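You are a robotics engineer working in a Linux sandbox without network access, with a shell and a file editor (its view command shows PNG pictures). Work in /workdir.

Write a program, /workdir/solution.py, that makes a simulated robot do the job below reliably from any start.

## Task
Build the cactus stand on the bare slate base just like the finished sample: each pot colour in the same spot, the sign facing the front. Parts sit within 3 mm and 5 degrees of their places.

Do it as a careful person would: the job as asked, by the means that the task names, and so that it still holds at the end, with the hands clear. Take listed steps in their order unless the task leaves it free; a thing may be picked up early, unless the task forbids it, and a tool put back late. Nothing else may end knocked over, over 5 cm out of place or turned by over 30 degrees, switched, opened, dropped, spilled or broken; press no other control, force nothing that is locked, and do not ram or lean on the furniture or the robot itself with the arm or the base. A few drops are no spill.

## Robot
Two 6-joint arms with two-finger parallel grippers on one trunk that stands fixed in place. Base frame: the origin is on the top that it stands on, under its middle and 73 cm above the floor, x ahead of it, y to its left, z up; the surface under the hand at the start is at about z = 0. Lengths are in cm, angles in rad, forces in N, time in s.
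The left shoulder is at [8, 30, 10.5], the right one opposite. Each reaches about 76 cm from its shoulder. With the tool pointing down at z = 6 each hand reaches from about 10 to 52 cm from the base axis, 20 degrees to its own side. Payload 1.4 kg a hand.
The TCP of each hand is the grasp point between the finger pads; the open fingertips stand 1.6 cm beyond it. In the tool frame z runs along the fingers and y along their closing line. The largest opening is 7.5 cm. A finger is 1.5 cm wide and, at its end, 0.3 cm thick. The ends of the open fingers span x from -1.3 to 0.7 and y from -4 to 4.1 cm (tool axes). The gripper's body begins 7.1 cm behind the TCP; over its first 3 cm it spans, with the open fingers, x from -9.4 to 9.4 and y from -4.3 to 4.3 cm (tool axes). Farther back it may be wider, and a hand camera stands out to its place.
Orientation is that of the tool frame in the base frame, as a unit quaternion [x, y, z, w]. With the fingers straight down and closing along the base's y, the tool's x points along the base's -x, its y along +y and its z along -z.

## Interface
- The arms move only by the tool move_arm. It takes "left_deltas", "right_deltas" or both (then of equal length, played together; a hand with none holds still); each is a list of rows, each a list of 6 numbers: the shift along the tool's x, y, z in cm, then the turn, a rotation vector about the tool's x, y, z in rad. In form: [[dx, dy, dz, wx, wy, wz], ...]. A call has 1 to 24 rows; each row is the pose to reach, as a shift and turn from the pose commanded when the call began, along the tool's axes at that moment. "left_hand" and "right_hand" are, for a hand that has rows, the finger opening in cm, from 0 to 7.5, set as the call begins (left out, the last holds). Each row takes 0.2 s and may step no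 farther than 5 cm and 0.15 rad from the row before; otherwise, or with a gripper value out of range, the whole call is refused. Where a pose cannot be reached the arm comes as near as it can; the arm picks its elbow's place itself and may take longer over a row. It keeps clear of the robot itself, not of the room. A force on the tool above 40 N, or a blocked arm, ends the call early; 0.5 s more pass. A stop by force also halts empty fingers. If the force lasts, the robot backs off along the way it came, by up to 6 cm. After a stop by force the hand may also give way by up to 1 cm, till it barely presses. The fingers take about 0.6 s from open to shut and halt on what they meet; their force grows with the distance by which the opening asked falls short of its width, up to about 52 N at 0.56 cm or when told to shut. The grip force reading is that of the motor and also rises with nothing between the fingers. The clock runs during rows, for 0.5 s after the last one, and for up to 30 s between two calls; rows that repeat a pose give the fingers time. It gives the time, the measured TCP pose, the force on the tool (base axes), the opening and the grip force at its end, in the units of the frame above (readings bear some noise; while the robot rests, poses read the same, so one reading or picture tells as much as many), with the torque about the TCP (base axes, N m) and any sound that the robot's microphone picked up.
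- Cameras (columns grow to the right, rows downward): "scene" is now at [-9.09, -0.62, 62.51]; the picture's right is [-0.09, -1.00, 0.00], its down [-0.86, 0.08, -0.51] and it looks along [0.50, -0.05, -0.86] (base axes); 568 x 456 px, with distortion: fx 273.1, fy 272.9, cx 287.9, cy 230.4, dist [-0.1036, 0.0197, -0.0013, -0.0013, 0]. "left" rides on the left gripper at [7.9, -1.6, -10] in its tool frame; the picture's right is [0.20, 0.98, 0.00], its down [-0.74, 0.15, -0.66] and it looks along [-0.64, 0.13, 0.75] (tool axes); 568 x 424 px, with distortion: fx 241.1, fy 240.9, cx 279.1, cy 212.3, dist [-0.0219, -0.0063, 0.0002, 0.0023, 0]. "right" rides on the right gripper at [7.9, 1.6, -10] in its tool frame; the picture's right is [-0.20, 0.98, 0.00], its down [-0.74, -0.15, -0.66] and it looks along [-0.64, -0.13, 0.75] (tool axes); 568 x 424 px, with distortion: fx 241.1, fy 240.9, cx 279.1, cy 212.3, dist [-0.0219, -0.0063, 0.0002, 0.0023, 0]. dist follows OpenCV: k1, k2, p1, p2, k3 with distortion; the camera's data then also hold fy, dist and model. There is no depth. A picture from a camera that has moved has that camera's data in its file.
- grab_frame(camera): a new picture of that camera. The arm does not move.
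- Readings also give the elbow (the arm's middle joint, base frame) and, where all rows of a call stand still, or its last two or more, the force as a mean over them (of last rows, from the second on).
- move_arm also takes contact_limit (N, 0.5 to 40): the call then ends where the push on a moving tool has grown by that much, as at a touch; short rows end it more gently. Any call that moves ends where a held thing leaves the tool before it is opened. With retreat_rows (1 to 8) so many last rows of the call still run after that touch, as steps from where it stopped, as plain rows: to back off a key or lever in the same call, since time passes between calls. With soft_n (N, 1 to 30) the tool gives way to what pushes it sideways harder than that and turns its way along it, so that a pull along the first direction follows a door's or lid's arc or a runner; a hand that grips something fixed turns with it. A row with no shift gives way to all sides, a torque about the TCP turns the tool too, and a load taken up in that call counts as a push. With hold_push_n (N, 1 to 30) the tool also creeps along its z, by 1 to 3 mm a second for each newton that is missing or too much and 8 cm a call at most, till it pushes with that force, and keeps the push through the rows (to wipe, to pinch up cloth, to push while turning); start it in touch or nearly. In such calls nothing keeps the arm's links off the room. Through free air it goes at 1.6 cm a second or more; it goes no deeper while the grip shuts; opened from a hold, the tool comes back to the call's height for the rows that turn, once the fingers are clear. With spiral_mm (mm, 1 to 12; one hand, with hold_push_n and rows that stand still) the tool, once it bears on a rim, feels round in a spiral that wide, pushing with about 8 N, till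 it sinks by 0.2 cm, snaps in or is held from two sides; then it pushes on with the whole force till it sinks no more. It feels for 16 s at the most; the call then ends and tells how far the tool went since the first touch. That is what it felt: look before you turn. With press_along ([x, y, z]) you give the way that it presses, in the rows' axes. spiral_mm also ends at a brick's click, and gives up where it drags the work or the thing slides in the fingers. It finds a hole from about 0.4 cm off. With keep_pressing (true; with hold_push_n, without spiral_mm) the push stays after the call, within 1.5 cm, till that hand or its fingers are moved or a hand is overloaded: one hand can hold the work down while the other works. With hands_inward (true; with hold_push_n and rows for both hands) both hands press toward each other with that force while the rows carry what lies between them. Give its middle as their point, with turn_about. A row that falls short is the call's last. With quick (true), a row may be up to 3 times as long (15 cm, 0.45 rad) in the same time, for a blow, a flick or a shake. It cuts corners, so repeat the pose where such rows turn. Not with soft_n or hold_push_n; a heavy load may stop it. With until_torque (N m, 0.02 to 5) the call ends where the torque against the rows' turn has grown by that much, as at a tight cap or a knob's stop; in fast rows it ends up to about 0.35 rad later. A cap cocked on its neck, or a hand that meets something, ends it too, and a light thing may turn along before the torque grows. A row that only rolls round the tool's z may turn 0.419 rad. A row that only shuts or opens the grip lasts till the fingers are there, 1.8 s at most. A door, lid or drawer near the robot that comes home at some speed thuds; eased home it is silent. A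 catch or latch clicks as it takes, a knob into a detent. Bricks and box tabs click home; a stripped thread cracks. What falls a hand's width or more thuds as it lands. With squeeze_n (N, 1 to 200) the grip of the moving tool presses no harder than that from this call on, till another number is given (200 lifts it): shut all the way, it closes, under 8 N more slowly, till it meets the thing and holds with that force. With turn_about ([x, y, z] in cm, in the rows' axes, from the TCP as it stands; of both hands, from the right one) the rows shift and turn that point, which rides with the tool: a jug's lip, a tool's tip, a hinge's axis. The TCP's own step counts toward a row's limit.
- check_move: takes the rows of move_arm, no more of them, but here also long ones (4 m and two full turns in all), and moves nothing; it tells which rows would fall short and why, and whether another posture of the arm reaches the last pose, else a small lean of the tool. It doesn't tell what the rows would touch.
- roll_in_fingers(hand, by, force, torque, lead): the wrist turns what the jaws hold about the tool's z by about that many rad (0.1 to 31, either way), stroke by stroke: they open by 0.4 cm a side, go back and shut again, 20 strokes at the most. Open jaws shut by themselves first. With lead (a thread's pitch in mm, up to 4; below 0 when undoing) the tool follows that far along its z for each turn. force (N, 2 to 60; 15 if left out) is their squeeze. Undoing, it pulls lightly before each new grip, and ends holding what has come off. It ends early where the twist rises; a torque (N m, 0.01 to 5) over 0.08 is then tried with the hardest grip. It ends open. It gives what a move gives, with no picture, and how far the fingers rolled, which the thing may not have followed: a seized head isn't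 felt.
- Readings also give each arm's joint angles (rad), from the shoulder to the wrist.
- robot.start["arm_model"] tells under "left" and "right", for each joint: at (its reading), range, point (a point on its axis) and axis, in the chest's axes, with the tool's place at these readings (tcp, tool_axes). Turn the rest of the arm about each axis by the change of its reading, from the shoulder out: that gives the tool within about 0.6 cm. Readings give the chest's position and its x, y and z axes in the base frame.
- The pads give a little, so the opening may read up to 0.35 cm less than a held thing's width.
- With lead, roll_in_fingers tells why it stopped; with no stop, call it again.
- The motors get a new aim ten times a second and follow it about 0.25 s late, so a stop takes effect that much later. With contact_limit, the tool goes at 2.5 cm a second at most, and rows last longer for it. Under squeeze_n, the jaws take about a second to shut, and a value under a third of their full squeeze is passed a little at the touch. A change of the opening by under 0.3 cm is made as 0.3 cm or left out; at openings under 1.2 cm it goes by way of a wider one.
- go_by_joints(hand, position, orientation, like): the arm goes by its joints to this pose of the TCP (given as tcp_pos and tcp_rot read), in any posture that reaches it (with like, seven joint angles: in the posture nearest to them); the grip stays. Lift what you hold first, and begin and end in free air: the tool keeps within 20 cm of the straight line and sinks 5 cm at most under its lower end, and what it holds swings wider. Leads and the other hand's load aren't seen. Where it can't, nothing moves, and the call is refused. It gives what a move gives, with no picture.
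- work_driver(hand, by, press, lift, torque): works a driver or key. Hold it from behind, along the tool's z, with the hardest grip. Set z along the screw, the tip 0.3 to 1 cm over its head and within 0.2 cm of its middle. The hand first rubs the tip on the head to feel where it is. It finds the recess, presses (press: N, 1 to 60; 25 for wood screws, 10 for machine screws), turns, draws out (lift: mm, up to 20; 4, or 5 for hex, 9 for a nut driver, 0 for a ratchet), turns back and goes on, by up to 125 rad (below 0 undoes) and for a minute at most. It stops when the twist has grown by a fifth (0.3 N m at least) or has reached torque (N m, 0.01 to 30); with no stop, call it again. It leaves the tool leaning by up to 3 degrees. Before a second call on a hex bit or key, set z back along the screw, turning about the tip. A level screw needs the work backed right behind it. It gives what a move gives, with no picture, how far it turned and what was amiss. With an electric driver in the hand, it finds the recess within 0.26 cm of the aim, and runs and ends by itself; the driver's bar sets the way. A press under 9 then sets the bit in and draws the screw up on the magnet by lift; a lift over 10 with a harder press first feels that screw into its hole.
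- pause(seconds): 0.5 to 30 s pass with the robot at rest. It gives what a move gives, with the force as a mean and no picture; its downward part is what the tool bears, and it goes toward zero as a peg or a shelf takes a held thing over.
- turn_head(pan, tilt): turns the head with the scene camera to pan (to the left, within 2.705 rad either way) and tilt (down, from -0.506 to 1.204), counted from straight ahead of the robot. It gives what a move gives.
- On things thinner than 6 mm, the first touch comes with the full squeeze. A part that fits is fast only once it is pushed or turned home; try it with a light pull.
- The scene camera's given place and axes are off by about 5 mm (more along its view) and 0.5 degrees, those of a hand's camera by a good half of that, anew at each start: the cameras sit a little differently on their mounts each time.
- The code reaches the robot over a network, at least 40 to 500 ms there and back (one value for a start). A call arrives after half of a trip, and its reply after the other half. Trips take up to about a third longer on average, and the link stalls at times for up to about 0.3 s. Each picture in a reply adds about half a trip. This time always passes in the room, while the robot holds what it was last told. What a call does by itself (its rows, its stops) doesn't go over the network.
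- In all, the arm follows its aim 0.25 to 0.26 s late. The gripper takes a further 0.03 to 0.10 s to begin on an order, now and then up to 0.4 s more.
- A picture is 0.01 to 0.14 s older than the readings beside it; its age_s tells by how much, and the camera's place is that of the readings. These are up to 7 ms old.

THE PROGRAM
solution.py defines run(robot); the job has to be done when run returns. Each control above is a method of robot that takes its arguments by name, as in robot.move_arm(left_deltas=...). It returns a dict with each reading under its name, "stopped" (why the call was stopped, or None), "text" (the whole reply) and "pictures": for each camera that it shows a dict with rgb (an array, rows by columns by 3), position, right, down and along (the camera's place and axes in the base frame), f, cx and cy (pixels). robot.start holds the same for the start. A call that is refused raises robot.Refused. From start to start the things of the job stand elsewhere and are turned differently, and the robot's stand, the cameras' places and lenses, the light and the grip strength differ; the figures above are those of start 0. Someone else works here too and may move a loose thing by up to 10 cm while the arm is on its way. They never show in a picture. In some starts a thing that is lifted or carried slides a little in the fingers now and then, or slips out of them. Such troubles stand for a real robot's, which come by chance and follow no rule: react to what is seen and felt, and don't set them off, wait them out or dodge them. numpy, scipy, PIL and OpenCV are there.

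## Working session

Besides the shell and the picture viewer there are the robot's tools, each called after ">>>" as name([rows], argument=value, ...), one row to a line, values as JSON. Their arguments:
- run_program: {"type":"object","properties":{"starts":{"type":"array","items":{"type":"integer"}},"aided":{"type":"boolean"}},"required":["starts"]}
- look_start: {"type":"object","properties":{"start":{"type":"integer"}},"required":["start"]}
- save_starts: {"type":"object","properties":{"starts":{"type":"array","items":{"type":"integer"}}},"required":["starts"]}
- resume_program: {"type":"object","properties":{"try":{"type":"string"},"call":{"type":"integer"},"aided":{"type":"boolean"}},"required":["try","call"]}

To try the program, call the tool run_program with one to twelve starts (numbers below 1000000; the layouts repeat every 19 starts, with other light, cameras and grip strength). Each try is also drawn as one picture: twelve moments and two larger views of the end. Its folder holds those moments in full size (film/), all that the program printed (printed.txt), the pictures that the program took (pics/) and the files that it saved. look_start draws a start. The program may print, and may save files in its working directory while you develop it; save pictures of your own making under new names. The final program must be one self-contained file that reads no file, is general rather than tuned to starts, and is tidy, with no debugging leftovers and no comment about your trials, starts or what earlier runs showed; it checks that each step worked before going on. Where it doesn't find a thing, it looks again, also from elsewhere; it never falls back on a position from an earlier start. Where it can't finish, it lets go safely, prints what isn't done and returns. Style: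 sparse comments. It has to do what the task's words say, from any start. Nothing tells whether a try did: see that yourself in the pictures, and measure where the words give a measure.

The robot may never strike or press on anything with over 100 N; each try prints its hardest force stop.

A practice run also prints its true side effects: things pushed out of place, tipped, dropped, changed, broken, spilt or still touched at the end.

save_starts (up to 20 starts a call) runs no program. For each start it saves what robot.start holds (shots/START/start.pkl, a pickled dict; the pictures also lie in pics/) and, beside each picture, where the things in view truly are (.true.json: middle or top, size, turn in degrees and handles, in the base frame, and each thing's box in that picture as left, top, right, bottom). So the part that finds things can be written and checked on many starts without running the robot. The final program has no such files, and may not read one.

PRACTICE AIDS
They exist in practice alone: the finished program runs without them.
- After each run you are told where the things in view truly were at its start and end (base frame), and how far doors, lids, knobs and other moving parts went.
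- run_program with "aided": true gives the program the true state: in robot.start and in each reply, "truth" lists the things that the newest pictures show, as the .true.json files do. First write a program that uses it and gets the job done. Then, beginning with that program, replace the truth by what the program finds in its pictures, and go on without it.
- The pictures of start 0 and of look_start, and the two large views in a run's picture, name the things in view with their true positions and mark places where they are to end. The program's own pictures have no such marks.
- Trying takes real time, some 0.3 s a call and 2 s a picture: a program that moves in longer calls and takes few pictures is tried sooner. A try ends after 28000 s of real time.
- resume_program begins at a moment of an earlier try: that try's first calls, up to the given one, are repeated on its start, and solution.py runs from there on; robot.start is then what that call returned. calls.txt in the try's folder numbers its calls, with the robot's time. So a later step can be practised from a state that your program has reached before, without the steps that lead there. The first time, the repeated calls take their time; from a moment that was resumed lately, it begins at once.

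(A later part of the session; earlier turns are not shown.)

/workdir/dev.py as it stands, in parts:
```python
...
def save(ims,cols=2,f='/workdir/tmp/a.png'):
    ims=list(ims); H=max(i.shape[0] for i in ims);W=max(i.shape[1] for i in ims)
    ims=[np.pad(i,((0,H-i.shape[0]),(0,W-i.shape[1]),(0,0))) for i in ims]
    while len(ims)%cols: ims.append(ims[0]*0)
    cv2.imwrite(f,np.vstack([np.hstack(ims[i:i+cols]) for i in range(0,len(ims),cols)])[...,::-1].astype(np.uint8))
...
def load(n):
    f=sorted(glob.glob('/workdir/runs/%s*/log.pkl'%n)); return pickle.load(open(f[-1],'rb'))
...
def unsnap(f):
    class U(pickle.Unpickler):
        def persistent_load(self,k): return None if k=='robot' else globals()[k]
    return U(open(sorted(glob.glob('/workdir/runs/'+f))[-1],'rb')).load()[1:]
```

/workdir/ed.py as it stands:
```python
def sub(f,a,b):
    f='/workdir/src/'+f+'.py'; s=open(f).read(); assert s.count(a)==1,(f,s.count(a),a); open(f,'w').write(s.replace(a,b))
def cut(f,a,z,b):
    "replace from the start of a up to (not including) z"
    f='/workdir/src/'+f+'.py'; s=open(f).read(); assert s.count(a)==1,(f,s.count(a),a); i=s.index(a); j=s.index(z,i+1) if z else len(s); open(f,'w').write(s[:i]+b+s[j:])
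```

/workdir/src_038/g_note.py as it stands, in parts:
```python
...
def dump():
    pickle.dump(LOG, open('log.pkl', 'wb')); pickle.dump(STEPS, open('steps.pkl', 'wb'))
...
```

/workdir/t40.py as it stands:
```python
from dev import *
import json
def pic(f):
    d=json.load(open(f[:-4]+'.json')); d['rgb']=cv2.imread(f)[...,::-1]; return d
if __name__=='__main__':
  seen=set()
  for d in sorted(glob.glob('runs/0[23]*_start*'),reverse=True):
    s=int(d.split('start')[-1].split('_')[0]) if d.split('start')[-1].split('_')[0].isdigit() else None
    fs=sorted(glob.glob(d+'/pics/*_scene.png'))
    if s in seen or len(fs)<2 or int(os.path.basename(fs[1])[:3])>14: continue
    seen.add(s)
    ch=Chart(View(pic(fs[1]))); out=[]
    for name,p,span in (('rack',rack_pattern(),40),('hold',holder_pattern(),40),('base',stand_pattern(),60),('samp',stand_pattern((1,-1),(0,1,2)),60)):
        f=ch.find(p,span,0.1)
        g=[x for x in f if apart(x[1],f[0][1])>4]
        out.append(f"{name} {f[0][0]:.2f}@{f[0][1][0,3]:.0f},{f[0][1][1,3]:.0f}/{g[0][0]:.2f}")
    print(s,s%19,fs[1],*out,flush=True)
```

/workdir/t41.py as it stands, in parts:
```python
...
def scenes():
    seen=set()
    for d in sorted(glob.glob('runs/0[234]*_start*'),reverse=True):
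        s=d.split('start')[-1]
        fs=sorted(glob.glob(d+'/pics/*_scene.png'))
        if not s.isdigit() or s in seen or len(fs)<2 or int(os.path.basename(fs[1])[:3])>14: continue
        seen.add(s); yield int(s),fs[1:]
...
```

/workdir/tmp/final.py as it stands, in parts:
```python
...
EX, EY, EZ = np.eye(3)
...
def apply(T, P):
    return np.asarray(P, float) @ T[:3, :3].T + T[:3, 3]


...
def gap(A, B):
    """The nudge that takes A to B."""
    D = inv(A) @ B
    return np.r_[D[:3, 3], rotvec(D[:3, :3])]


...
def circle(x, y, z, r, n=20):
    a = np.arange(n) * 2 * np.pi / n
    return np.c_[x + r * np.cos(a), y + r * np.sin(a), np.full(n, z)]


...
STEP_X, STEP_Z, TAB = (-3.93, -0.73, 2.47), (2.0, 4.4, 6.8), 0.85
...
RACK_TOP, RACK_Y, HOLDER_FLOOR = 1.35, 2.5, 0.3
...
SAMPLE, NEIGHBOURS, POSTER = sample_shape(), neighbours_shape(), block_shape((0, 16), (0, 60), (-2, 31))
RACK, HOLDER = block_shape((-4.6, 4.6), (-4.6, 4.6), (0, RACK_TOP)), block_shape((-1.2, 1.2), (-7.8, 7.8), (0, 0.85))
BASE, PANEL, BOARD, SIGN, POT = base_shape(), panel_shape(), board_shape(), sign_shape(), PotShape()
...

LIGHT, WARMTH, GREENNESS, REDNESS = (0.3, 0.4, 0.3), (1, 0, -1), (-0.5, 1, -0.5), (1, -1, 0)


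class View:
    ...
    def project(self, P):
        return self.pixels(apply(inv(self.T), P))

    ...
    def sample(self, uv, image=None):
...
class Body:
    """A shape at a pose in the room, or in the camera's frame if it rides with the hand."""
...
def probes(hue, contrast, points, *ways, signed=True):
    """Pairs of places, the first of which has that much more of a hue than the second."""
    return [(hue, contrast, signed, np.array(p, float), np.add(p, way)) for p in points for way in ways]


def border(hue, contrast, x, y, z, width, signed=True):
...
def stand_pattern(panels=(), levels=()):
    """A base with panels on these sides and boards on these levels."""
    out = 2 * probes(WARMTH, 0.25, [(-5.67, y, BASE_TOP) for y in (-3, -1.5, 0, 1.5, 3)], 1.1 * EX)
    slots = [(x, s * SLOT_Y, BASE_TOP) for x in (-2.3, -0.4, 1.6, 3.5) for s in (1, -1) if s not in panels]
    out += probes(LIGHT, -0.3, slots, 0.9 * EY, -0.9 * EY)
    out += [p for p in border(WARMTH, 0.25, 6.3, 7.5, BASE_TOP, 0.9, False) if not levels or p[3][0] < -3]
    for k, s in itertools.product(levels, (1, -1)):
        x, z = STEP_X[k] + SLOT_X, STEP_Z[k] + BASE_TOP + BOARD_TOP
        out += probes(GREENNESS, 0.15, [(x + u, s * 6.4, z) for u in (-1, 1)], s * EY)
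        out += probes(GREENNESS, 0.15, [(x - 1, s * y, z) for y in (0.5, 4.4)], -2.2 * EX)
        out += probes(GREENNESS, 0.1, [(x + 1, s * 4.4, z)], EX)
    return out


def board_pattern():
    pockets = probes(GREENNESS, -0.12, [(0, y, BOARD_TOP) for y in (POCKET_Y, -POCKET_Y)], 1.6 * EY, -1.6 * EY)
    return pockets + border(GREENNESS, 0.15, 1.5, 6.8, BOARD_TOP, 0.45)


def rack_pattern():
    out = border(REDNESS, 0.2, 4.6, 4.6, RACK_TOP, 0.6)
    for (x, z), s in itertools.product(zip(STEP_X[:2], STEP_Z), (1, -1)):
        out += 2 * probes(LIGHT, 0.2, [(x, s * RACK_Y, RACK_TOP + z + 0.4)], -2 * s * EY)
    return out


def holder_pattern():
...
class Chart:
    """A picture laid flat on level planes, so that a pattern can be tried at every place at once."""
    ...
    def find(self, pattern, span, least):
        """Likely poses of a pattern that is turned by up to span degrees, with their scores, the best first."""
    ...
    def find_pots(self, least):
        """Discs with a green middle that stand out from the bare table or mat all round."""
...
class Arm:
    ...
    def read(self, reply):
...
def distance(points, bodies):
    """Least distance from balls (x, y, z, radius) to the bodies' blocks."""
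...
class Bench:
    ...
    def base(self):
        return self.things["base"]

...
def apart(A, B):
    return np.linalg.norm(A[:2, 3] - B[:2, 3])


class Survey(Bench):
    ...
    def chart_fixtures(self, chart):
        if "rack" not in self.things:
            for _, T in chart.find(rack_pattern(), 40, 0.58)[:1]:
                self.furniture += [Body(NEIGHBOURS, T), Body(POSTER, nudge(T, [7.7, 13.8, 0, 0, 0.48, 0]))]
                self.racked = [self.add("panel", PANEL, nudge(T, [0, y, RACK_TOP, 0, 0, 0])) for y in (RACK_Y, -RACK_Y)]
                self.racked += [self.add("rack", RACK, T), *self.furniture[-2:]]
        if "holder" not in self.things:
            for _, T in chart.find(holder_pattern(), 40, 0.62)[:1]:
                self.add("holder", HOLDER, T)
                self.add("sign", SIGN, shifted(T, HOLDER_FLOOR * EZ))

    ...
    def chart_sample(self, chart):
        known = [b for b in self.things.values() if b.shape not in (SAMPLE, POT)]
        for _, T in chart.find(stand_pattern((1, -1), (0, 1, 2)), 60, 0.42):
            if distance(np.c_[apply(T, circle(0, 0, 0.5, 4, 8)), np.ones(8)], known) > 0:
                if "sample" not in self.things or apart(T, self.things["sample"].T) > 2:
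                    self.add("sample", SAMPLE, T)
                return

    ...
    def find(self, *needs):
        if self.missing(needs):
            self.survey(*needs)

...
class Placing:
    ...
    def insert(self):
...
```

```bash
cd /workdir && cat > t43.py <<'EOF'
from t41 import *
P=stand_pattern((1,-1),(0,1,2)); vals=[]; R=[]; ims=[]; keep=[]
for s,fs in scenes():
  for f in fs[:3]:
    if int(os.path.basename(f)[:3])>14: break
    v=View(pic(f)); ch=Chart(v)
    F=ch.find(P,60,0.1); t=[x for x in F if x[1][0,3]>43 and x[1][1,3]<-19][0]; g=[x for x in F if apart(x[1],t[1])>2.5]
    R.append((s,t[0],g[0][0])); keep.append((s,f,t[1]))
    if t[0]-g[0][0]<0.11: print(s,round(t[0],2),[(round(x[0],2),x[1][:2,3]) for x in g[:3]])
    row=[]
    for hue,c,sg,p,q in P:
        a,b=v.sample(v.project(apply(t[1],[p,q])),ch.log)@np.array(hue); d=(a-b)/c; row.append(np.tanh(d if sg else abs(d)))
    vals.append(row)
    if t[0]<0.52 and len(ims)<8:
        u=v.project(t[1][:3,3]).astype(int); im=v.rgb[u[1]-65:u[1]+30,u[0]-40:u[0]+40]
        im=cv2.resize(im,None,fx=5,fy=5,interpolation=cv2.INTER_CUBIC).clip(0,255).astype(np.uint8)
        for hue,c,sg,p,q in P:
            for w,col in zip(v.project(apply(t[1],[p,q])),((255,0,0),(0,255,0))):
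                cv2.circle(im,tuple(((w-u+[40,65]+.5)*5).astype(int)),1,col,-1)
        ims.append(im)
save(ims,4); pickle.dump(keep,open('tmp/samples.pkl','wb'))
vals=np.array(vals)
for p,m,lo in list(zip(P,vals.mean(0),np.percentile(vals,10,axis=0)))[5:]: print(p[0],p[3],p[4]-p[3],round(m,2),round(lo,2))
EOF
time python t43.py
```

```text
136 0.45 [(np.float32(0.37), array([48.25, -6.25])), (np.float32(0.37), array([12.  ,  8.25])), (np.float32(0.37), array([24.75,  9.5 ]))]
133 0.51 [(np.float32(0.42), array([25.75,  5.25])), (np.float32(0.4), array([12., -6.])), (np.float32(0.37), array([25.75, 10.5 ]))]
111 0.51 [(np.float32(0.44), array([24.5 ,  4.75])), (np.float32(0.42), array([24.5 ,  2.75])), (np.float32(0.4), array([ 47.25, -10.5 ]))]
109 0.51 [(np.float32(0.45), array([25.75,  7.5 ])), (np.float32(0.39), array([25.5, 10.5])), (np.float32(0.38), array([14.5, -1. ]))]
26 0.54 [(np.float32(0.48), array([17.5 ,  8.25])), (np.float32(0.38), array([ 25.75, -24.5 ])), (np.float32(0.36), array([49., -6.]))]
(1, 0, -1) [-5.67 -3.    1.6 ] [1.1 0.  0. ] 0.77 0.65
(1, 0, -1) [-5.67 -1.5   1.6 ] [1.1 0.  0. ] 0.8 0.69
(1, 0, -1) [-5.67  0.    1.6 ] [1.1 0.  0. ] 0.82 0.7
(1, 0, -1) [-5.67  1.5   1.6 ] [1.1 0.  0. ] 0.83 0.71
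(1, 0, -1) [-5.67  3.    1.6 ] [1.1 0.  0. ] 0.73 0.59
(1, 0, -1) [-5.6  6.6  1.6] [0.  1.8 0. ] 0.76 0.56
(1, 0, -1) [-3.36  6.6   1.6 ] [0.  1.8 0. ] 0.74 0.46
(1, 0, -1) [-5.4 -6.8  1.6] [-1.8  0.   0. ] 0.64 0.37
(1, 0, -1) [-5.4   -4.533  1.6  ] [-1.8  0.   0. ] 0.54 0.24
(1, 0, -1) [-5.4   -2.267  1.6  ] [-1.8  0.   0. ] 0.84 0.59
(1, 0, -1) [-5.4  0.   1.6] [-1.8  0.   0. ] 0.85 0.53
(1, 0, -1) [-5.4    2.267  1.6  ] [-1.8  0.   0. ] 0.93 0.83
(1, 0, -1) [-5.4    4.533  1.6  ] [-1.8  0.   0. ] 0.61 0.39
(1, 0, -1) [-5.4  6.8  1.6] [-1.8  0.   0. ] 0.66 0.43
(1, 0, -1) [-5.6 -6.6  1.6] [ 0.  -1.8  0. ] 0.87 0.81
(1, 0, -1) [-3.36 -6.6   1.6 ] [ 0.  -1.8  0. ] 0.43 0.05
(-0.5, 1, -0.5) [-4.33  6.4   4.4 ] [0. 1. 0.] 0.58 0.44
(-0.5, 1, -0.5) [-2.33  6.4   4.4 ] [0. 1. 0.] 0.56 0.36
(-0.5, 1, -0.5) [-4.33  0.5   4.4 ] [-2.2  0.   0. ] 0.78 0.67
(-0.5, 1, -0.5) [-4.33  4.4   4.4 ] [-2.2  0.   0. ] 0.75 0.62
(-0.5, 1, -0.5) [-2.33  4.4   4.4 ] [1. 0. 0.] 0.74 0.54
(-0.5, 1, -0.5) [-4.33 -6.4   4.4 ] [ 0. -1.  0.] 0.57 0.41
(-0.5, 1, -0.5) [-2.33 -6.4   4.4 ] [ 0. -1.  0.] 0.49 0.26
(-0.5, 1, -0.5) [-4.33 -0.5   4.4 ] [-2.2  0.   0. ] 0.76 0.64
(-0.5, 1, -0.5) [-4.33 -4.4   4.4 ] [-2.2  0.   0. ] 0.78 0.64
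(-0.5, 1, -0.5) [-2.33 -4.4   4.4 ] [1. 0. 0.] 0.59 -0.01
(-0.5, 1, -0.5) [-1.13  6.4   6.8 ] [0. 1. 0.] 0.49 0.29
(-0.5, 1, -0.5) [0.87 6.4  6.8 ] [0. 1. 0.] 0.37 0.11
(-0.5, 1, -0.5) [-1.13  0.5   6.8 ] [-2.2  0.   0. ] 0.78 0.67
(-0.5, 1, -0.5) [-1.13  4.4   6.8 ] [-2.2  0.   0. ] 0.74 0.6
(-0.5, 1, -0.5) [0.87 4.4  6.8 ] [1. 0. 0.] 0.61 0.31
(-0.5, 1, -0.5) [-1.13 -6.4   6.8 ] [ 0. -1.  0.] 0.52 0.26
(-0.5, 1, -0.5) [ 0.87 -6.4   6.8 ] [ 0. -1.  0.] 0.4 0.13
(-0.5, 1, -0.5) [-1.13 -0.5   6.8 ] [-2.2  0.   0. ] 0.76 0.6
(-0.5, 1, -0.5) [-1.13 -4.4   6.8 ] [-2.2  0.   0. ] 0.59 0.21
(-0.5, 1, -0.5) [ 0.87 -4.4   6.8 ] [1. 0. 0.] 0.54 0.16
(-0.5, 1, -0.5) [2.07 6.4  9.2 ] [0. 1. 0.] 0.25 0.02
(-0.5, 1, -0.5) [4.07 6.4  9.2 ] [0. 1. 0.] 0.2 -0.05
(-0.5, 1, -0.5) [2.07 0.5  9.2 ] [-2.2  0.   0. ] 0.46 0.21
(-0.5, 1, -0.5) [2.07 4.4  9.2 ] [-2.2  0.   0. ] 0.46 0.26
(-0.5, 1, -0.5) [4.07 4.4  9.2 ] [1. 0. 0.] 0.19 -0.05
(-0.5, 1, -0.5) [ 2.07 -6.4   9.2 ] [ 0. -1.  0.] 0.39 0.12
(-0.5, 1, -0.5) [ 4.07 -6.4   9.2 ] [ 0. -1.  0.] 0.27 0.04
(-0.5, 1, -0.5) [ 2.07 -0.5   9.2 ] [-2.2  0.   0. ] 0.46 0.19
(-0.5, 1, -0.5) [ 2.07 -4.4   9.2 ] [-2.2  0.   0. ] 0.51 0.25
(-0.5, 1, -0.5) [ 4.07 -4.4   9.2 ] [1. 0. 0.] 0.24 -0.18
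real	0m42.379s
user	0m39.439s
sys	0m1.313s
```

View /workdir/tmp/a.png

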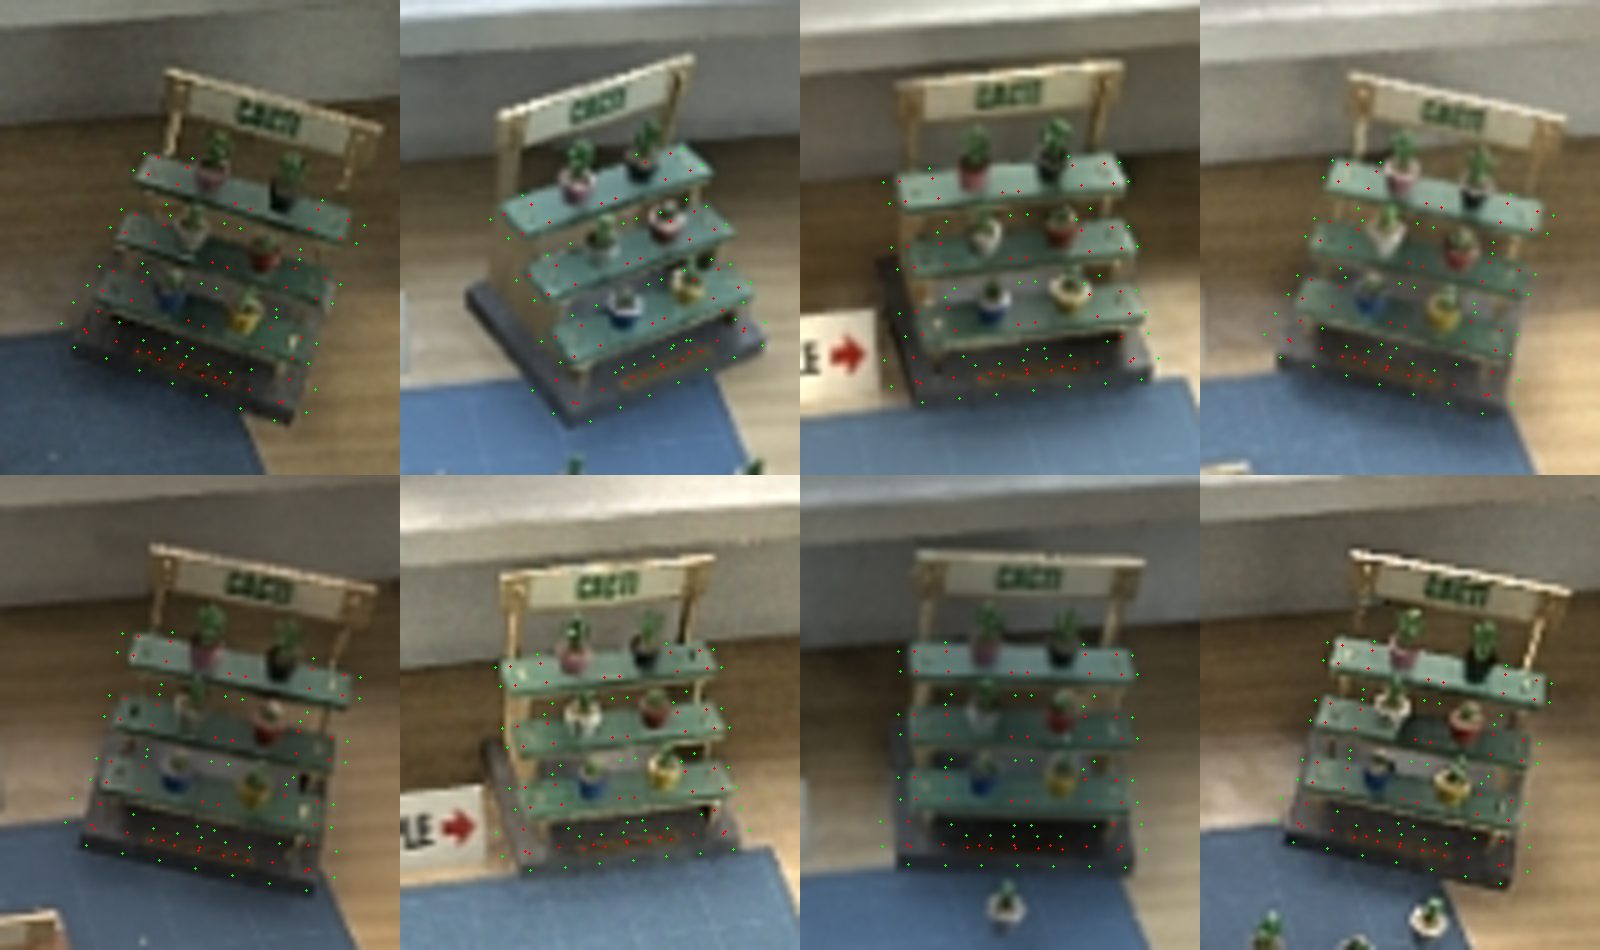

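```bash
cd /workdir && cat > t44.py <<'EOF'
from t41 import *
def pat(hue,c,sign=False):
    out=[(hue,p[1]*c/0.15,*p[2:]) if p[0]==GREENNESS else p for p in stand_pattern((1,-1),(0,1,2))]
    if sign: out+=probes(REDNESS,-0.15,[(5.2,y,13.6) for y in (-1,0,1)],3.7*EY,-3.7*EY)
    return out
V={'old':pat(GREENNESS,.15),'g1':pat(GREENNESS,.1),'r':pat((-1,1,0),.15),'m':pat((-.8,1,-.2),.15),'ms':pat((-.8,1,-.2),.15,True),'rs':pat((-1,1,0),.2,True)}
R={k:[] for k in V}
for s,f,E in pickle.load(open('tmp/samples.pkl','rb')):
    v=View(pic(f)); ch=Chart(v)
    for k,p in V.items():
        F=ch.find(p,60,0.1); t=[x for x in F if apart(x[1],E)<2.5]; g=[x for x in F if apart(x[1],E)>=2.5]
        R[k].append((s,t[0][0] if t else 0,g[0][0],*(gap(E,t[0][1])[[0,1,5]] if t else (0,0,0))))
for k,r in R.items():
    r=np.array(r); print(k,len(r),'true',np.percentile(r[:,1],[0,5,50]),'false',np.percentile(r[:,2],[50,95,100]),'margin',np.percentile(r[:,1]-r[:,2],[0,5,50]),r[:,3:].mean(0),r[:,3:].std(0))
EOF
time python t44.py
```

```text
old 65 true [0.455 0.505 0.6  ] false [0.399 0.454 0.477] margin [0.062 0.081 0.198] [0. 0. 0.] [0. 0. 0.]
g1 65 true [0.509 0.574 0.679] false [0.425 0.474 0.513] margin [0.109 0.131 0.258] [-0.003 -0.002 -0.002] [0.027 0.046 0.013]
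r 65 true [0.729 0.76  0.811] false [0.503 0.542 0.567] margin [0.23  0.25  0.301] [ 0.044 -0.082  0.001] [0.108 0.17  0.039]
m 65 true [0.666 0.698 0.766] false [0.466 0.505 0.512] margin [0.192 0.225 0.297] [ 0.031 -0.06  -0.001] [0.09  0.155 0.038]
ms 65 true [0.678 0.707 0.769] false [0.443 0.473 0.496] margin [0.238 0.258 0.316] [ 0.029 -0.079 -0.006] [0.087 0.172 0.038]
rs 65 true [0.69  0.71  0.767] false [0.458 0.494 0.503] margin [0.234 0.247 0.301] [ 0.04  -0.107 -0.004] [0.102 0.172 0.035]
real	3m23.486s
user	3m15.361s
sys	0m4.130s
```

```bash
cd /workdir && cat > t45.py <<'EOF'
from t41 import *
def pat(hue,c,a,b):
    return [(hue,p[1]*c/0.15,*p[2:]) if p[0]==GREENNESS else p for p in stand_pattern(a,b)]
for sn in sorted(glob.glob('runs/03*/snap_*trouble.pkl'))+sorted(glob.glob('runs/029*/snap_*trouble.pkl')):
    d=os.path.dirname(sn); n=int(os.path.basename(sn).split('_')[1])
    fs=[f for f in sorted(glob.glob(d+'/pics/*_scene.png')) if n<int(os.path.basename(f)[:3])<n+40]
    if not fs: continue
    try: job=unsnap(sn[5:])[0]
    except Exception as e: print(sn,e); continue
    a,b=([p[1] for p in job.built if p[0]==w] for w in ('panel','board'))
    if not a: continue
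    ch=Chart(View(pic(fs[0]))); out=[]
    for hue in (GREENNESS,(-.8,1,-.2),(-1,1,0)):
        F=ch.find(pat(hue,.15,a,b),60,.1); t=[x for x in F if apart(x[1],job.base.T)<2.5]; g=[x for x in F if 2.5<=apart(x[1],job.base.T)<13]
        out.append(f"{t[0][0] if t else 0:.2f}/{g[0][0]:.2f}")
    print(sn[5:],a,b,len(job.built),*out)
EOF
python t45.py
```

```text
030_start101/snap_318_trouble.pkl [1, -1] [0, 1] 4 0.78/0.48 0.76/0.53 0.73/0.55
030_start101/snap_320_trouble.pkl [1, -1] [0, 1] 4 0.78/0.48 0.76/0.53 0.73/0.55
030_start101/snap_322_trouble.pkl [1, -1] [0, 1] 4 0.78/0.48 0.76/0.53 0.73/0.55
030_start101/snap_324_trouble.pkl [1, -1] [0, 1] 4 0.78/0.48 0.76/0.53 0.73/0.55
030_start101/snap_326_trouble.pkl [1, -1] [0, 1] 4 0.78/0.48 0.76/0.53 0.73/0.55
030_start101/snap_328_trouble.pkl [1, -1] [0, 1] 4 0.78/0.48 0.76/0.53 0.73/0.55
030_start101/snap_330_trouble.pkl [1, -1] [0, 1] 4 0.78/0.48 0.76/0.53 0.73/0.55
030_start102/snap_357_trouble.pkl [1, -1] [0, 1] 4 0.72/0.47 0.71/0.50 0.69/0.53
030_start102/snap_359_trouble.pkl [1, -1] [0, 1] 4 0.72/0.47 0.71/0.50 0.69/0.53
030_start102/snap_361_trouble.pkl [1, -1] [0, 1] 4 0.72/0.47 0.71/0.50 0.69/0.53
030_start102/snap_363_trouble.pkl [1, -1] [0, 1] 4 0.72/0.47 0.71/0.50 0.69/0.53
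030_start102/snap_365_trouble.pkl [1, -1] [0, 1] 4 0.72/0.47 0.71/0.50 0.69/0.53
030_start102/snap_367_trouble.pkl [1, -1] [0, 1] 4 0.72/0.47 0.71/0.50 0.69/0.53
030_start102/snap_369_trouble.pkl [1, -1] [0, 1] 4 0.72/0.47 0.71/0.50 0.69/0.53
030_start104/snap_155_trouble.pkl [1] [] 1 0.87/0.60 0.87/0.60 0.87/0.60
030_start110/snap_147_trouble.pkl [1] [] 1 0.80/0.53 0.80/0.53 0.80/0.53
032_start113/snap_210_trouble.pkl [1, -1] [] 2 0.86/0.72 0.86/0.72 0.86/0.72
037_start135/snap_243_trouble.pkl [1, -1] [0] 3 0.82/0.55 0.82/0.63 0.80/0.67
038_start145/snap_239_trouble.pkl [1, -1] [0] 3 0.86/0.54 0.86/0.66 0.85/0.70
```

```bash
cd /workdir && cat > e.py <<'EOF'
from ed import *
import glob
def any_sub(old,new):
    fs=[f for f in glob.glob('src/*.py') if old in open(f).read()]
    assert len(fs)==1,(old,fs)
    s=open(fs[0]).read(); assert s.count(old)==1,old
    open(fs[0],'w').write(s.replace(old,new))
EOF
python - <<'EOF'
import sys; sys.path.insert(0,'/workdir')
from e import *
any_sub("LIGHT, WARMTH, GREENNESS, REDNESS = (0.3, 0.4, 0.3), (1, 0, -1), (-0.5, 1, -0.5), (1, -1, 0)\n",
"LIGHT, WARMTH, GREENNESS, REDNESS = (0.3, 0.4, 0.3), (1, 0, -1), (-0.5, 1, -0.5), (1, -1, 0)\nMINT, STRAW = (-0.8, 1, -0.2), (0.15, 1, -0.8)\n")
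any_sub("""        out += probes(GREENNESS, 0.15, [(x + u, s * 6.4, z) for u in (-1, 1)], s * EY)
        out += probes(GREENNESS, 0.15, [(x - 1, s * y, z) for y in (0.5, 4.4)], -2.2 * EX)
        out += probes(GREENNESS, 0.1, [(x + 1, s * 4.4, z)], EX)
""","""        out += probes(MINT, 0.15, [(x + u, s * 6.4, z) for u in (-1, 1)], s * EY)
        out += probes(MINT, 0.15, [(x - 1, s * y, z) for y in (0.5, 4.4)], -2.2 * EX)
        out += probes(MINT, 0.1, [(x + 1, s * 4.4, z)], EX)
""")
any_sub("""    out = border(REDNESS, 0.2, 4.6, 4.6, RACK_TOP, 0.6)
    for (x, z), s in itertools.product(zip(STEP_X[:2], STEP_Z), (1, -1)):
        out += 2 * probes(LIGHT, 0.2, [(x, s * RACK_Y, RACK_TOP + z + 0.4)], -2 * s * EY)
    return out
""","""    out = probes(REDNESS, 0.2, [(3.8, y, RACK_TOP) for y in (-1.2, 0, 1.2)], 1.4 * EX)
    out += probes(REDNESS, 0.2, [(-3.8, y, RACK_TOP) for y in (-3.7, -1.2, 0, 1.2, 3.7)], (-1.8, 0, -RACK_TOP))
    for s in (1, -1):
        out += probes(REDNESS, 0.2, [(x, s * 3.9, RACK_TOP) for x in (-3, -1, 1, 3)], 1.4 * s * EY)
        for x, z in zip(STEP_X[:2], np.array(STEP_Z) + RACK_TOP):
            out += probes(STRAW, 0.15, [(x, s * RACK_Y, z + 0.4), (x - 1.5, s * RACK_Y, z - 0.8)], -2 * s * EY)
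    return out
""")
any_sub("chart.find(rack_pattern(), 40, 0.58)","chart.find(rack_pattern(), 40, 0.62)")
any_sub("(0, 1, 2)), 60, 0.42)","(0, 1, 2)), 60, 0.55)")
EOF
cat > t46.py <<'EOF'
from t41 import *
for s,fs in scenes():
    ch=Chart(View(pic(fs[0])))
    r=ch.find(rack_pattern(),40,.1); S=ch.find(stand_pattern((1,-1),(0,1,2)),60,.1); B=ch.find(stand_pattern(),60,.1)[0][1]; H=ch.find(holder_pattern(),40,.6)[0][1]
    known=[Body(RACK,r[0][1]),Body(NEIGHBOURS,r[0][1]),Body(BASE,B),Body(HOLDER,H),Body(SAMPLE,S[0][1])]
    ok=lambda T: distance(np.r_[T[:3,3],.8][None],known)>0
    b=[x for x in ch.find(board_pattern(),90,.2) if ok(x[1])]; bb=[]
    for x in b:
        if all(distance(np.r_[x[1][:3,3],.8][None],[Body(BOARD,y[1])])>0 for y in bb): bb.append(x)
    known+=[Body(BOARD,y[1]) for y in bb[:3]]
    p=[x for x in ch.find_pots(.2) if ok(x[1])]
    print(s,s%19,f"{r[0][0]:.2f} {S[0][0]:.2f} |",*[f"{x[0]:.2f}" for x in bb[:4]],'|',*[f"{x[0]:.2f}" for x in p[:9]])
EOF
python t46.py
```

```text
169 17 0.80 0.77 | 0.64 0.57 0.55 0.43 | 0.79 0.73 0.73 0.69 0.56 0.55 0.53 0.48 0.46
163 11 0.87 0.85 | 0.69 0.67 0.61 0.40 | 0.79 0.79 0.75 0.69 0.68 0.64 0.62 0.58 0.57
157 5 0.80 0.80 | 0.66 0.62 0.54 0.38 | 0.79 0.78 0.77 0.71 0.70 0.64 0.48 0.47 0.43
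152 0 0.82 0.77 | 0.64 0.57 0.54 0.31 | 0.71 0.71 0.68 0.68 0.65 0.63 0.56 0.40 0.39
151 18 0.80 0.80 | 0.63 0.60 0.54 0.45 | 0.76 0.75 0.74 0.71 0.66 0.63 0.57 0.54 0.53
149 16 0.87 0.78 | 0.71 0.70 0.65 0.38 | 0.75 0.72 0.70 0.70 0.65 0.64 0.61 0.56 0.46
145 12 0.84 0.78 | 0.73 0.72 0.63 0.49 | 0.78 0.76 0.76 0.74 0.72 0.61 0.60 0.55 0.52
143 10 0.88 0.71 | 0.70 0.66 0.63 0.36 | 0.73 0.71 0.69 0.67 0.61 0.60 0.58 0.56 0.51
142 9 0.78 0.71 | 0.63 0.62 0.59 0.40 | 0.76 0.74 0.72 0.71 0.62 0.55 0.48 0.45 0.41
138 5 0.79 0.70 | 0.60 0.57 0.51 0.36 | 0.75 0.74 0.71 0.69 0.63 0.61 0.59 0.58 0.58
137 4 0.85 0.82 | 0.63 0.62 0.59 0.43 | 0.77 0.75 0.74 0.74 0.73 0.61 0.57 0.56 0.51
134 1 0.80 0.67 | 0.66 0.61 0.53 0.35 | 0.77 0.74 0.71 0.71 0.66 0.64 0.44 0.43 0.41
150 17 0.77 0.73 | 0.66 0.58 0.56 0.44 | 0.77 0.76 0.69 0.69 0.57 0.57 0.56 0.48 0.45
148 15 0.80 0.78 | 0.63 0.62 0.56 0.36 | 0.82 0.82 0.78 0.76 0.75 0.68 0.50 0.46 0.44
147 14 0.86 0.78 | 0.65 0.65 0.56 0.37 | 0.77 0.76 0.74 0.69 0.68 0.63 0.55 0.53 0.43
146 13 0.87 0.75 | 0.70 0.63 0.44 0.39 | 0.78 0.77 0.74 0.72 0.66 0.62 0.56 0.53 0.50
144 11 0.83 0.78 | 0.57 0.57 0.52 0.38 | 0.72 0.69 0.68 0.66 0.62 0.61 0.49 0.48 0.45
141 8 0.81 0.74 | 0.70 0.68 0.60 0.41 | 0.76 0.75 0.72 0.72 0.65 0.61 0.54 0.51 0.49
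140 7 0.89 0.77 | 0.78 0.73 0.65 0.36 | 0.84 0.77 0.76 0.73 0.73 0.70 0.52 0.50 0.49
139 6 0.82 0.81 | 0.67 0.64 0.51 0.43 | 0.79 0.78 0.75 0.72 0.66 0.65 0.58 0.54 0.51
136 3 0.82 0.69 | 0.57 0.56 0.53 0.32 | 0.75 0.74 0.71 0.70 0.68 0.67 0.54 0.45 0.43
135 2 0.76 0.75 | 0.61 0.60 0.49 0.32 | 0.77 0.73 0.73 0.70 0.67 0.66 0.52 0.51 0.46
133 0 0.85 0.70 | 0.60 0.57 0.57 0.32 | 0.71 0.71 0.69 0.69 0.68 0.58 0.50 0.46 0.38
128 14 0.84 0.77 | 0.74 0.72 0.65 0.38 | 0.83 0.80 0.79 0.72 0.71 0.70 0.45 0.45 0.44
125 11 0.77 0.79 | 0.62 0.58 0.51 0.37 | 0.72 0.70 0.69 0.63 0.62 0.56 0.51 0.48 0.47
113 18 0.83 0.73 | 0.67 0.67 0.60 0.38 | 0.76 0.72 0.72 0.70 0.68 0.64 0.57 0.54 0.52
112 17 0.79 0.75 | 0.69 0.62 0.60 0.43 | 0.75 0.72 0.69 0.68 0.60 0.57 0.57 0.43 0.42
104 9 0.86 0.76 | 0.72 0.71 0.71 0.39 | 0.77 0.75 0.72 0.72 0.66 0.61 0.60 0.52 0.49
102 7 0.76 0.79 | 0.60 0.58 0.48 0.36 | 0.72 0.70 0.70 0.69 0.65 0.60 0.55 0.52 0.47
101 6 0.76 0.77 | 0.65 0.64 0.51 0.38 | 0.72 0.69 0.66 0.63 0.62 0.60 0.58 0.54 0.51
96 1 0.86 0.72 | 0.68 0.66 0.61 0.38 | 0.75 0.70 0.69 0.68 0.65 0.62 0.41 0.41 0.41
111 16 0.87 0.70 | 0.68 0.68 0.63 0.37 | 0.73 0.73 0.72 0.71 0.70 0.64 0.61 0.58 0.52
110 15 0.77 0.77 | 0.64 0.57 0.54 0.34 | 0.75 0.73 0.72 0.71 0.70 0.68 0.54 0.45 0.44
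107 12 0.80 0.74 | 0.70 0.68 0.61 0.43 | 0.73 0.72 0.71 0.66 0.64 0.63 0.57 0.55 0.46
105 10 0.78 0.79 | 0.44 0.38 0.38 0.32 | 0.73 0.69 0.65 0.64 0.61 0.56 0.50 0.50 0.47
99 4 0.80 0.78 | 0.60 0.60 0.55 0.44 | 0.79 0.73 0.71 0.71 0.65 0.65 0.63 0.62 0.46
98 3 0.85 0.72 | 0.61 0.61 0.56 0.33 | 0.82 0.75 0.71 0.69 0.68 0.63 0.59 0.44 0.43
103 8 0.82 0.78 | 0.70 0.69 0.65 0.44 | 0.83 0.79 0.79 0.75 0.75 0.72 0.58 0.52 0.49
100 5 0.84 0.75 | 0.61 0.59 0.58 0.36 | 0.74 0.68 0.65 0.64 0.60 0.58 0.58 0.53 0.51
97 2 0.78 0.70 | 0.59 0.57 0.51 0.35 | 0.76 0.76 0.75 0.69 0.69 0.65 0.47 0.41 0.37
95 0 0.82 0.83 | 0.64 0.62 0.57 0.33 | 0.85 0.83 0.82 0.79 0.72 0.60 0.53 0.50 0.47
109 14 0.83 0.70 | 0.66 0.61 0.59 0.35 | 0.75 0.75 0.69 0.65 0.61 0.59 0.58 0.57 0.47
108 13 0.77 0.80 | 0.66 0.53 0.42 0.35 | 0.75 0.73 0.71 0.69 0.68 0.51 0.51 0.50 0.45
106 11 0.83 0.83 | 0.69 0.65 0.60 0.42 | 0.77 0.76 0.73 0.72 0.69 0.67 0.60 0.58 0.55
30 11 0.82 0.84 | 0.65 0.60 0.54 0.39 | 0.76 0.74 0.71 0.70 0.68 0.59 0.57 0.57 0.55
25 6 0.81 0.81 | 0.64 0.63 0.51 0.39 | 0.77 0.76 0.69 0.68 0.62 0.60 0.50 0.45 0.45
21 2 0.77 0.78 | 0.62 0.60 0.53 0.26 | 0.74 0.73 0.72 0.71 0.67 0.60 0.44 0.43 0.37
19 0 0.80 0.83 | 0.66 0.62 0.55 0.33 | 0.83 0.82 0.82 0.77 0.73 0.69 0.59 0.55 0.47
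28 9 0.88 0.72 | 0.69 0.69 0.68 0.37 | 0.80 0.78 0.74 0.68 0.63 0.63 0.57 0.55 0.50
27 8 0.82 0.72 | 0.68 0.60 0.60 0.39 | 0.79 0.77 0.73 0.73 0.70 0.66 0.54 0.53 0.41
26 7 0.87 0.72 | 0.75 0.70 0.58 0.34 | 0.83 0.81 0.80 0.73 0.69 0.66 0.53 0.50 0.46
24 5 0.78 0.79 | 0.57 0.53 0.52 0.34 | 0.77 0.76 0.76 0.65 0.59 0.58 0.53 0.52 0.52
23 4 0.85 0.80 | 0.61 0.60 0.54 0.42 | 0.75 0.74 0.74 0.73 0.69 0.66 0.58 0.51 0.49
22 3 0.81 0.77 | 0.65 0.63 0.57 0.34 | 0.81 0.78 0.75 0.75 0.73 0.69 0.48 0.43 0.38
20 1 0.80 0.73 | 0.63 0.61 0.55 0.36 | 0.78 0.78 0.76 0.74 0.73 0.70 0.54 0.40 0.39
```

```bash
cd /workdir && python -c "
import cv2,numpy as np,glob
fs=[sorted(glob.glob(f'runs/{d}/pics/*_scene.png'))[1] for d in ('030_start105','028_start108','037_start146','031_start102')]
ims=[cv2.imread(f)[100:420,100:500] for f in fs]
cv2.imwrite('tmp/a.png',cv2.resize(np.vstack([np.hstack(ims[:2]),np.hstack(ims[2:])]),None,fx=2,fy=2,interpolation=cv2.INTER_CUBIC))
"; grep survey runs/030_start105/log.txt | cut -c1-520 | head -5; cat runs/030_start105/printed.txt
```

```text
0 survey  things=[('rack', 44.8, 6.2, -1), ('panel 1', 44.8, 8.7, -1), ('panel 2', 44.7, 3.8, -1), ('holder', 41.8, -8.8, -1), ('sign', 41.8, -8.8, -1), ('base', 29.9, -9.5, 6), ('sample', 51.2, -34.2, -36), ('board 3', 10.5, -16.0, 30), ('pot 4', 35.5, -22.2, 0), ('pot 5', 29.5, -21.0, 0), ('pot 6', 25.0, -32.8, 0), ('pot 7', 24.2, -23.8, 0), ('pot 8', 32.8, -32.5, 0), ('pot 9', 18.8, -19.0, 0), ('pot 10', 26.2, -47.2, 0), ('pot 11', 21.5, -39.8, 0)]
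1 survey  things=[('rack', 44.8, 6.2, -1), ('panel 1', 44.8, 8.7, -1), ('panel 2', 44.7, 3.8, -1), ('holder', 41.8, -8.8, -1), ('sign', 41.8, -8.8, -1), ('base', 29.9, -9.5, 6), ('sample', 51.2, -34.2, -36), ('board 12', 23.8, 7.5, -12), ('board 13', 10.0, -15.8, 30), ('board 14', 13.5, -3.2, 87), ('pot 4', 35.5, -22.2, 0), ('pot 7', 24.2, -23.8, 0), ('pot 5', 29.5, -21.0, 0), ('pot 6', 25.0, -32.8, 0), ('pot 8', 32.8, -32.5, 0), ('pot 15', 40.5, 38.8, 0), ('pot 9', 18.8, -19.0, 0), ('pot 10', 26.2, -47.2, 0)]
439 survey  things=[('rack', 44.8, 6.2, -1), ('holder', 41.8, -8.8, -1), ('base', 30.2, -9.5, 6), ('sample', 51.1, -34.1, -32), ('panel 1', 30.2, -3.6, 6), ('panel 2', 31.5, -15.2, 6), ('board 13', 26.9, -9.9, 6), ('board 12', 30.1, -9.5, 6), ('board 14', 33.3, -9.1, 6), ('pot 9', 33.0, -6.7, 6), ('pot 4', 33.5, -11.5, 6), ('pot 6', 29.8, -7.1, 6), ('pot 7', 30.3, -11.9, 6), ('pot 8', 26.6, -7.5, 6), ('pot 5', 27.2, -12.2, 6), ('sign', 35.6, -8.9, 6)]
sign: not seen in its place: sign
The stand is built.
wall 2196 cpu 182 {'go_by_joints': (2, 2), 'check_move': (169, 259), 'move_arm': (348, 1208), 'turn_head': (5, 11), 'grab_frame': (213, 528)}
```

View /workdir/tmp/a.png

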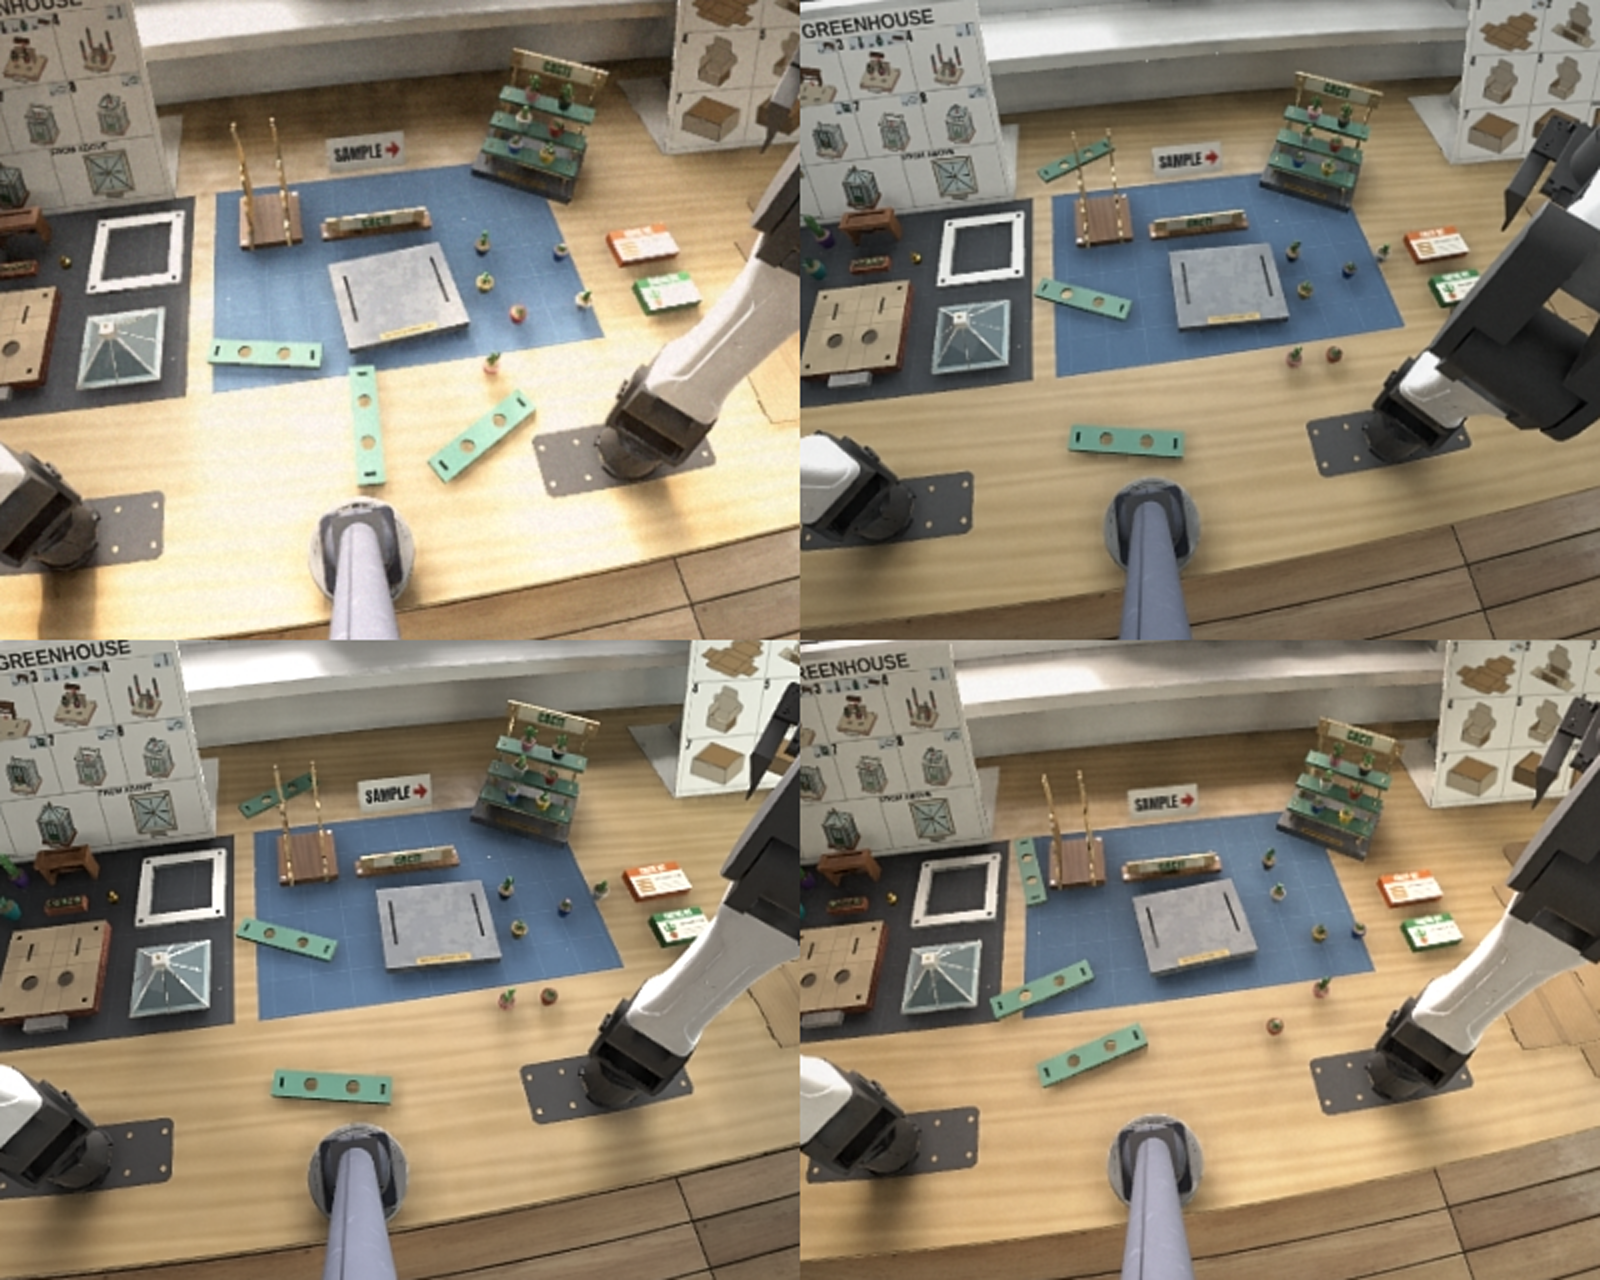

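```bash
cd /workdir && ls shots/3 shots/3/pics; python - <<'EOF'
import json,glob
d=json.load(open(glob.glob('/workdir/shots/3/pics/*scene*true.json')[0]))
print(type(d)); 
for x in (d if isinstance(d,list) else d.get('things',d))[:40]: print(str(x)[:170])
EOF
sed -n 1,25p p1.py
```

```text
shots/3:
pics
start.pkl

shots/3/pics:
000_left.json
000_left.png
000_left.true.json
000_right.json
000_right.png
000_right.true.json
000_scene.json
000_scene.png
000_scene.true.json
<class 'dict'>
{'name': 'bare slate base', 'centre': [29.0, -9.6, 0.8], 'size': [15.0, 12.6, 1.6], 'yaw': -100.0, 'tilt': 0, 'foot_top_z': [0.0, 1.6], 'box': [289, 225, 345, 272]}
{'name': 'stepped side panel', 'centre': [44.8, 9.5, 7.2], 'size': [0.4, 11.0, 13.8], 'yaw': -90.0, 'tilt': 0, 'foot_top_z': [0.4, 14.1], 'box': [249, 163, 255, 219]}
{'name': 'stepped side panel', 'centre': [44.8, 4.5, 7.2], 'size': [0.4, 11.0, 13.8], 'yaw': -90.0, 'tilt': 0, 'foot_top_z': [0.4, 14.1], 'box': [266, 163, 270, 219]}
{'name': 'plant shelf board', 'centre': [8.9, 9.6, 0.4], 'size': [13.6, 3.0, 0.8], 'yaw': -85.0, 'tilt': 0, 'foot_top_z': [0.0, 0.8], 'box': [218, 310, 275, 331]}
{'name': 'plant shelf board', 'centre': [14.0, -14.9, 0.4], 'size': [13.6, 3.0, 0.8], 'yaw': 121.0, 'tilt': 0, 'foot_top_z': [0.0, 0.8], 'box': [318, 280, 367, 318]}
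{'name': 'plant shelf board', 'centre': [29.5, 4.9, 0.4], 'size': [13.6, 3.0, 0.8], 'yaw': 25.0, 'tilt': 0, 'foot_top_z': [0.0, 0.8], 'box': [253, 229, 282, 270]}
{'name': 'red-potted cactus', 'centre': [24.4, -22.3, 1.5], 'size': [2.0, 2.0, 3.0], 'yaw': -85.0, 'tilt': 0, 'foot_top_z': [0.0, 3.1], 'box': [361, 255, 369, 264]}
{'name': 'pink-potted cactus', 'centre': [15.7, -25.9, 2.3], 'size': [2.0, 2.0, 4.6], 'yaw': -175.0, 'tilt': 0, 'foot_top_z': [0.0, 4.6], 'box': [380, 282, 390, 294]}
{'name': 'yellow-potted cactus', 'centre': [32.5, -21.3, 1.7], 'size': [2.0, 2.0, 3.4], 'yaw': -99.0, 'tilt': 0, 'foot_top_z': [0.0, 3.5], 'box': [353, 230, 360, 240]}
{'name': 'blue-potted cactus', 'centre': [25.7, -32.1, 1.5], 'size': [2.0, 2.0, 3.0], 'yaw': -42.0, 'tilt': 0, 'foot_top_z': [0.0, 3.1], 'box': [394, 250, 402, 259]}
{'name': 'black-potted cactus', 'centre': [37.5, -23.9, 2.3], 'size': [2.0, 2.0, 4.6], 'yaw': -40.0, 'tilt': 0, 'foot_top_z': [0.0, 4.6], 'box': [358, 215, 366, 226]}
{'name': 'white-potted cactus', 'centre': [23.4, -27.8, 2.0], 'size': [2.0, 2.0, 3.9], 'yaw': -159.0, 'tilt': 0, 'foot_top_z': [0.0, 3.9], 'box': [381, 257, 389, 266]}
{'name': 'little shop sign', 'centre': [41.5, -7.5, 1.7], 'size': [13.6, 0.4, 2.8], 'yaw': -90.0, 'tilt': 0, 'foot_top_z': [0.3, 3.1], 'box': [286, 208, 330, 215]}
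{'name': 'white eaves frame', 'centre': [42.3, 25.5, 0.4], 'size': [12.4, 12.4, 0.8], 'yaw': -90.0, 'tilt': 0, 'foot_top_z': [0.0, 0.8], 'box': [180, 199, 226, 232]}
{'name': 'gold finial', 'centre': [41.6, 35.5, 1.3], 'size': [1.2, 1.2, 2.5], 'yaw': 90.0, 'tilt': 0, 'foot_top_z': [0.0, 2.5]}
{'name': 'glazed roof', 'centre': [27.3, 26.0, 3.2], 'size': [9.9, 9.9, 6.4], 'yaw': -90.0, 'tilt': 0, 'foot_top_z': [0.0, 6.4], 'box': [171, 240, 213, 272]}
exec(open('/workdir/dev.py').read())
import json
class R:
    def __init__(s,k):
        s.start=pickle.load(open(f'/workdir/shots/{k}/start.pkl','rb')); s.truth=json.load(open(f'/workdir/shots/{k}/pics/000_scene.true.json'))['things']
def world(k):
    B=Job(R(k)); ps=[]
    for t in B.robot.truth:
        if 'yaw' not in t: continue
        x,y,z=t['centre']; n=t['name']; T=flat_pose(x,y,(t['yaw']+90)*DEG)
        if 'bare slate' in n: B.add('base',BASE,T)
        elif 'side panel' in n: ps.append(T); B.add('panel',PANEL,shifted(T,1.35*EZ))
        elif 'shelf board' in n: B.add('board',BOARD,T)
        elif 'shop sign' in n: B.add('sign',SIGN,shifted(T,.3*EZ)); B.add('holder',HOLDER,T)
        elif 'potted' in n: B.add('pot',POT,T).tint=n
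        elif 'sample' in n.lower() and t['size'][2]>10: B.add('sample',SAMPLE,T)
    T=pose((ps[0][:3,3]+ps[1][:3,3])/2); B.add('rack',RACK,T); B.furniture+=[Body(NEIGHBOURS,T),Body(POSTER, nudge(T, [7.7, 13.8, 0, 0, 0.48, 0]))]
    if k==17: B.add('pot',POT,flat_pose(13.2,-37.8,0)).tint='pink'
    for A in B.arms: A.motor=REST.copy(); A.width=7.5
    return B
def test(B,p,P,seat):
    s=' %s %.1f/%d/%.1f'%(P.arm.name[0],P.cost,round(np.arctan2(P.grasp[:2,2]@-P.grasp[:2,0]/np.linalg.norm(P.grasp[:2,0]),-P.grasp[2,2])/DEG),P.opening); arm,g,at=P.arm,P.grasp,P.start
    try:
        op=P.opening; p.T=at; q1=B.stand_off(arm,at@g,7,op); q2=B.stand_off(arm,at@g,2.5,op); bodies=B.obstacles()+[B.other(arm).as_body()]
        if route(arm,REST,q1,bodies,7.5,None,1.8) is None: s+=' R1'
```

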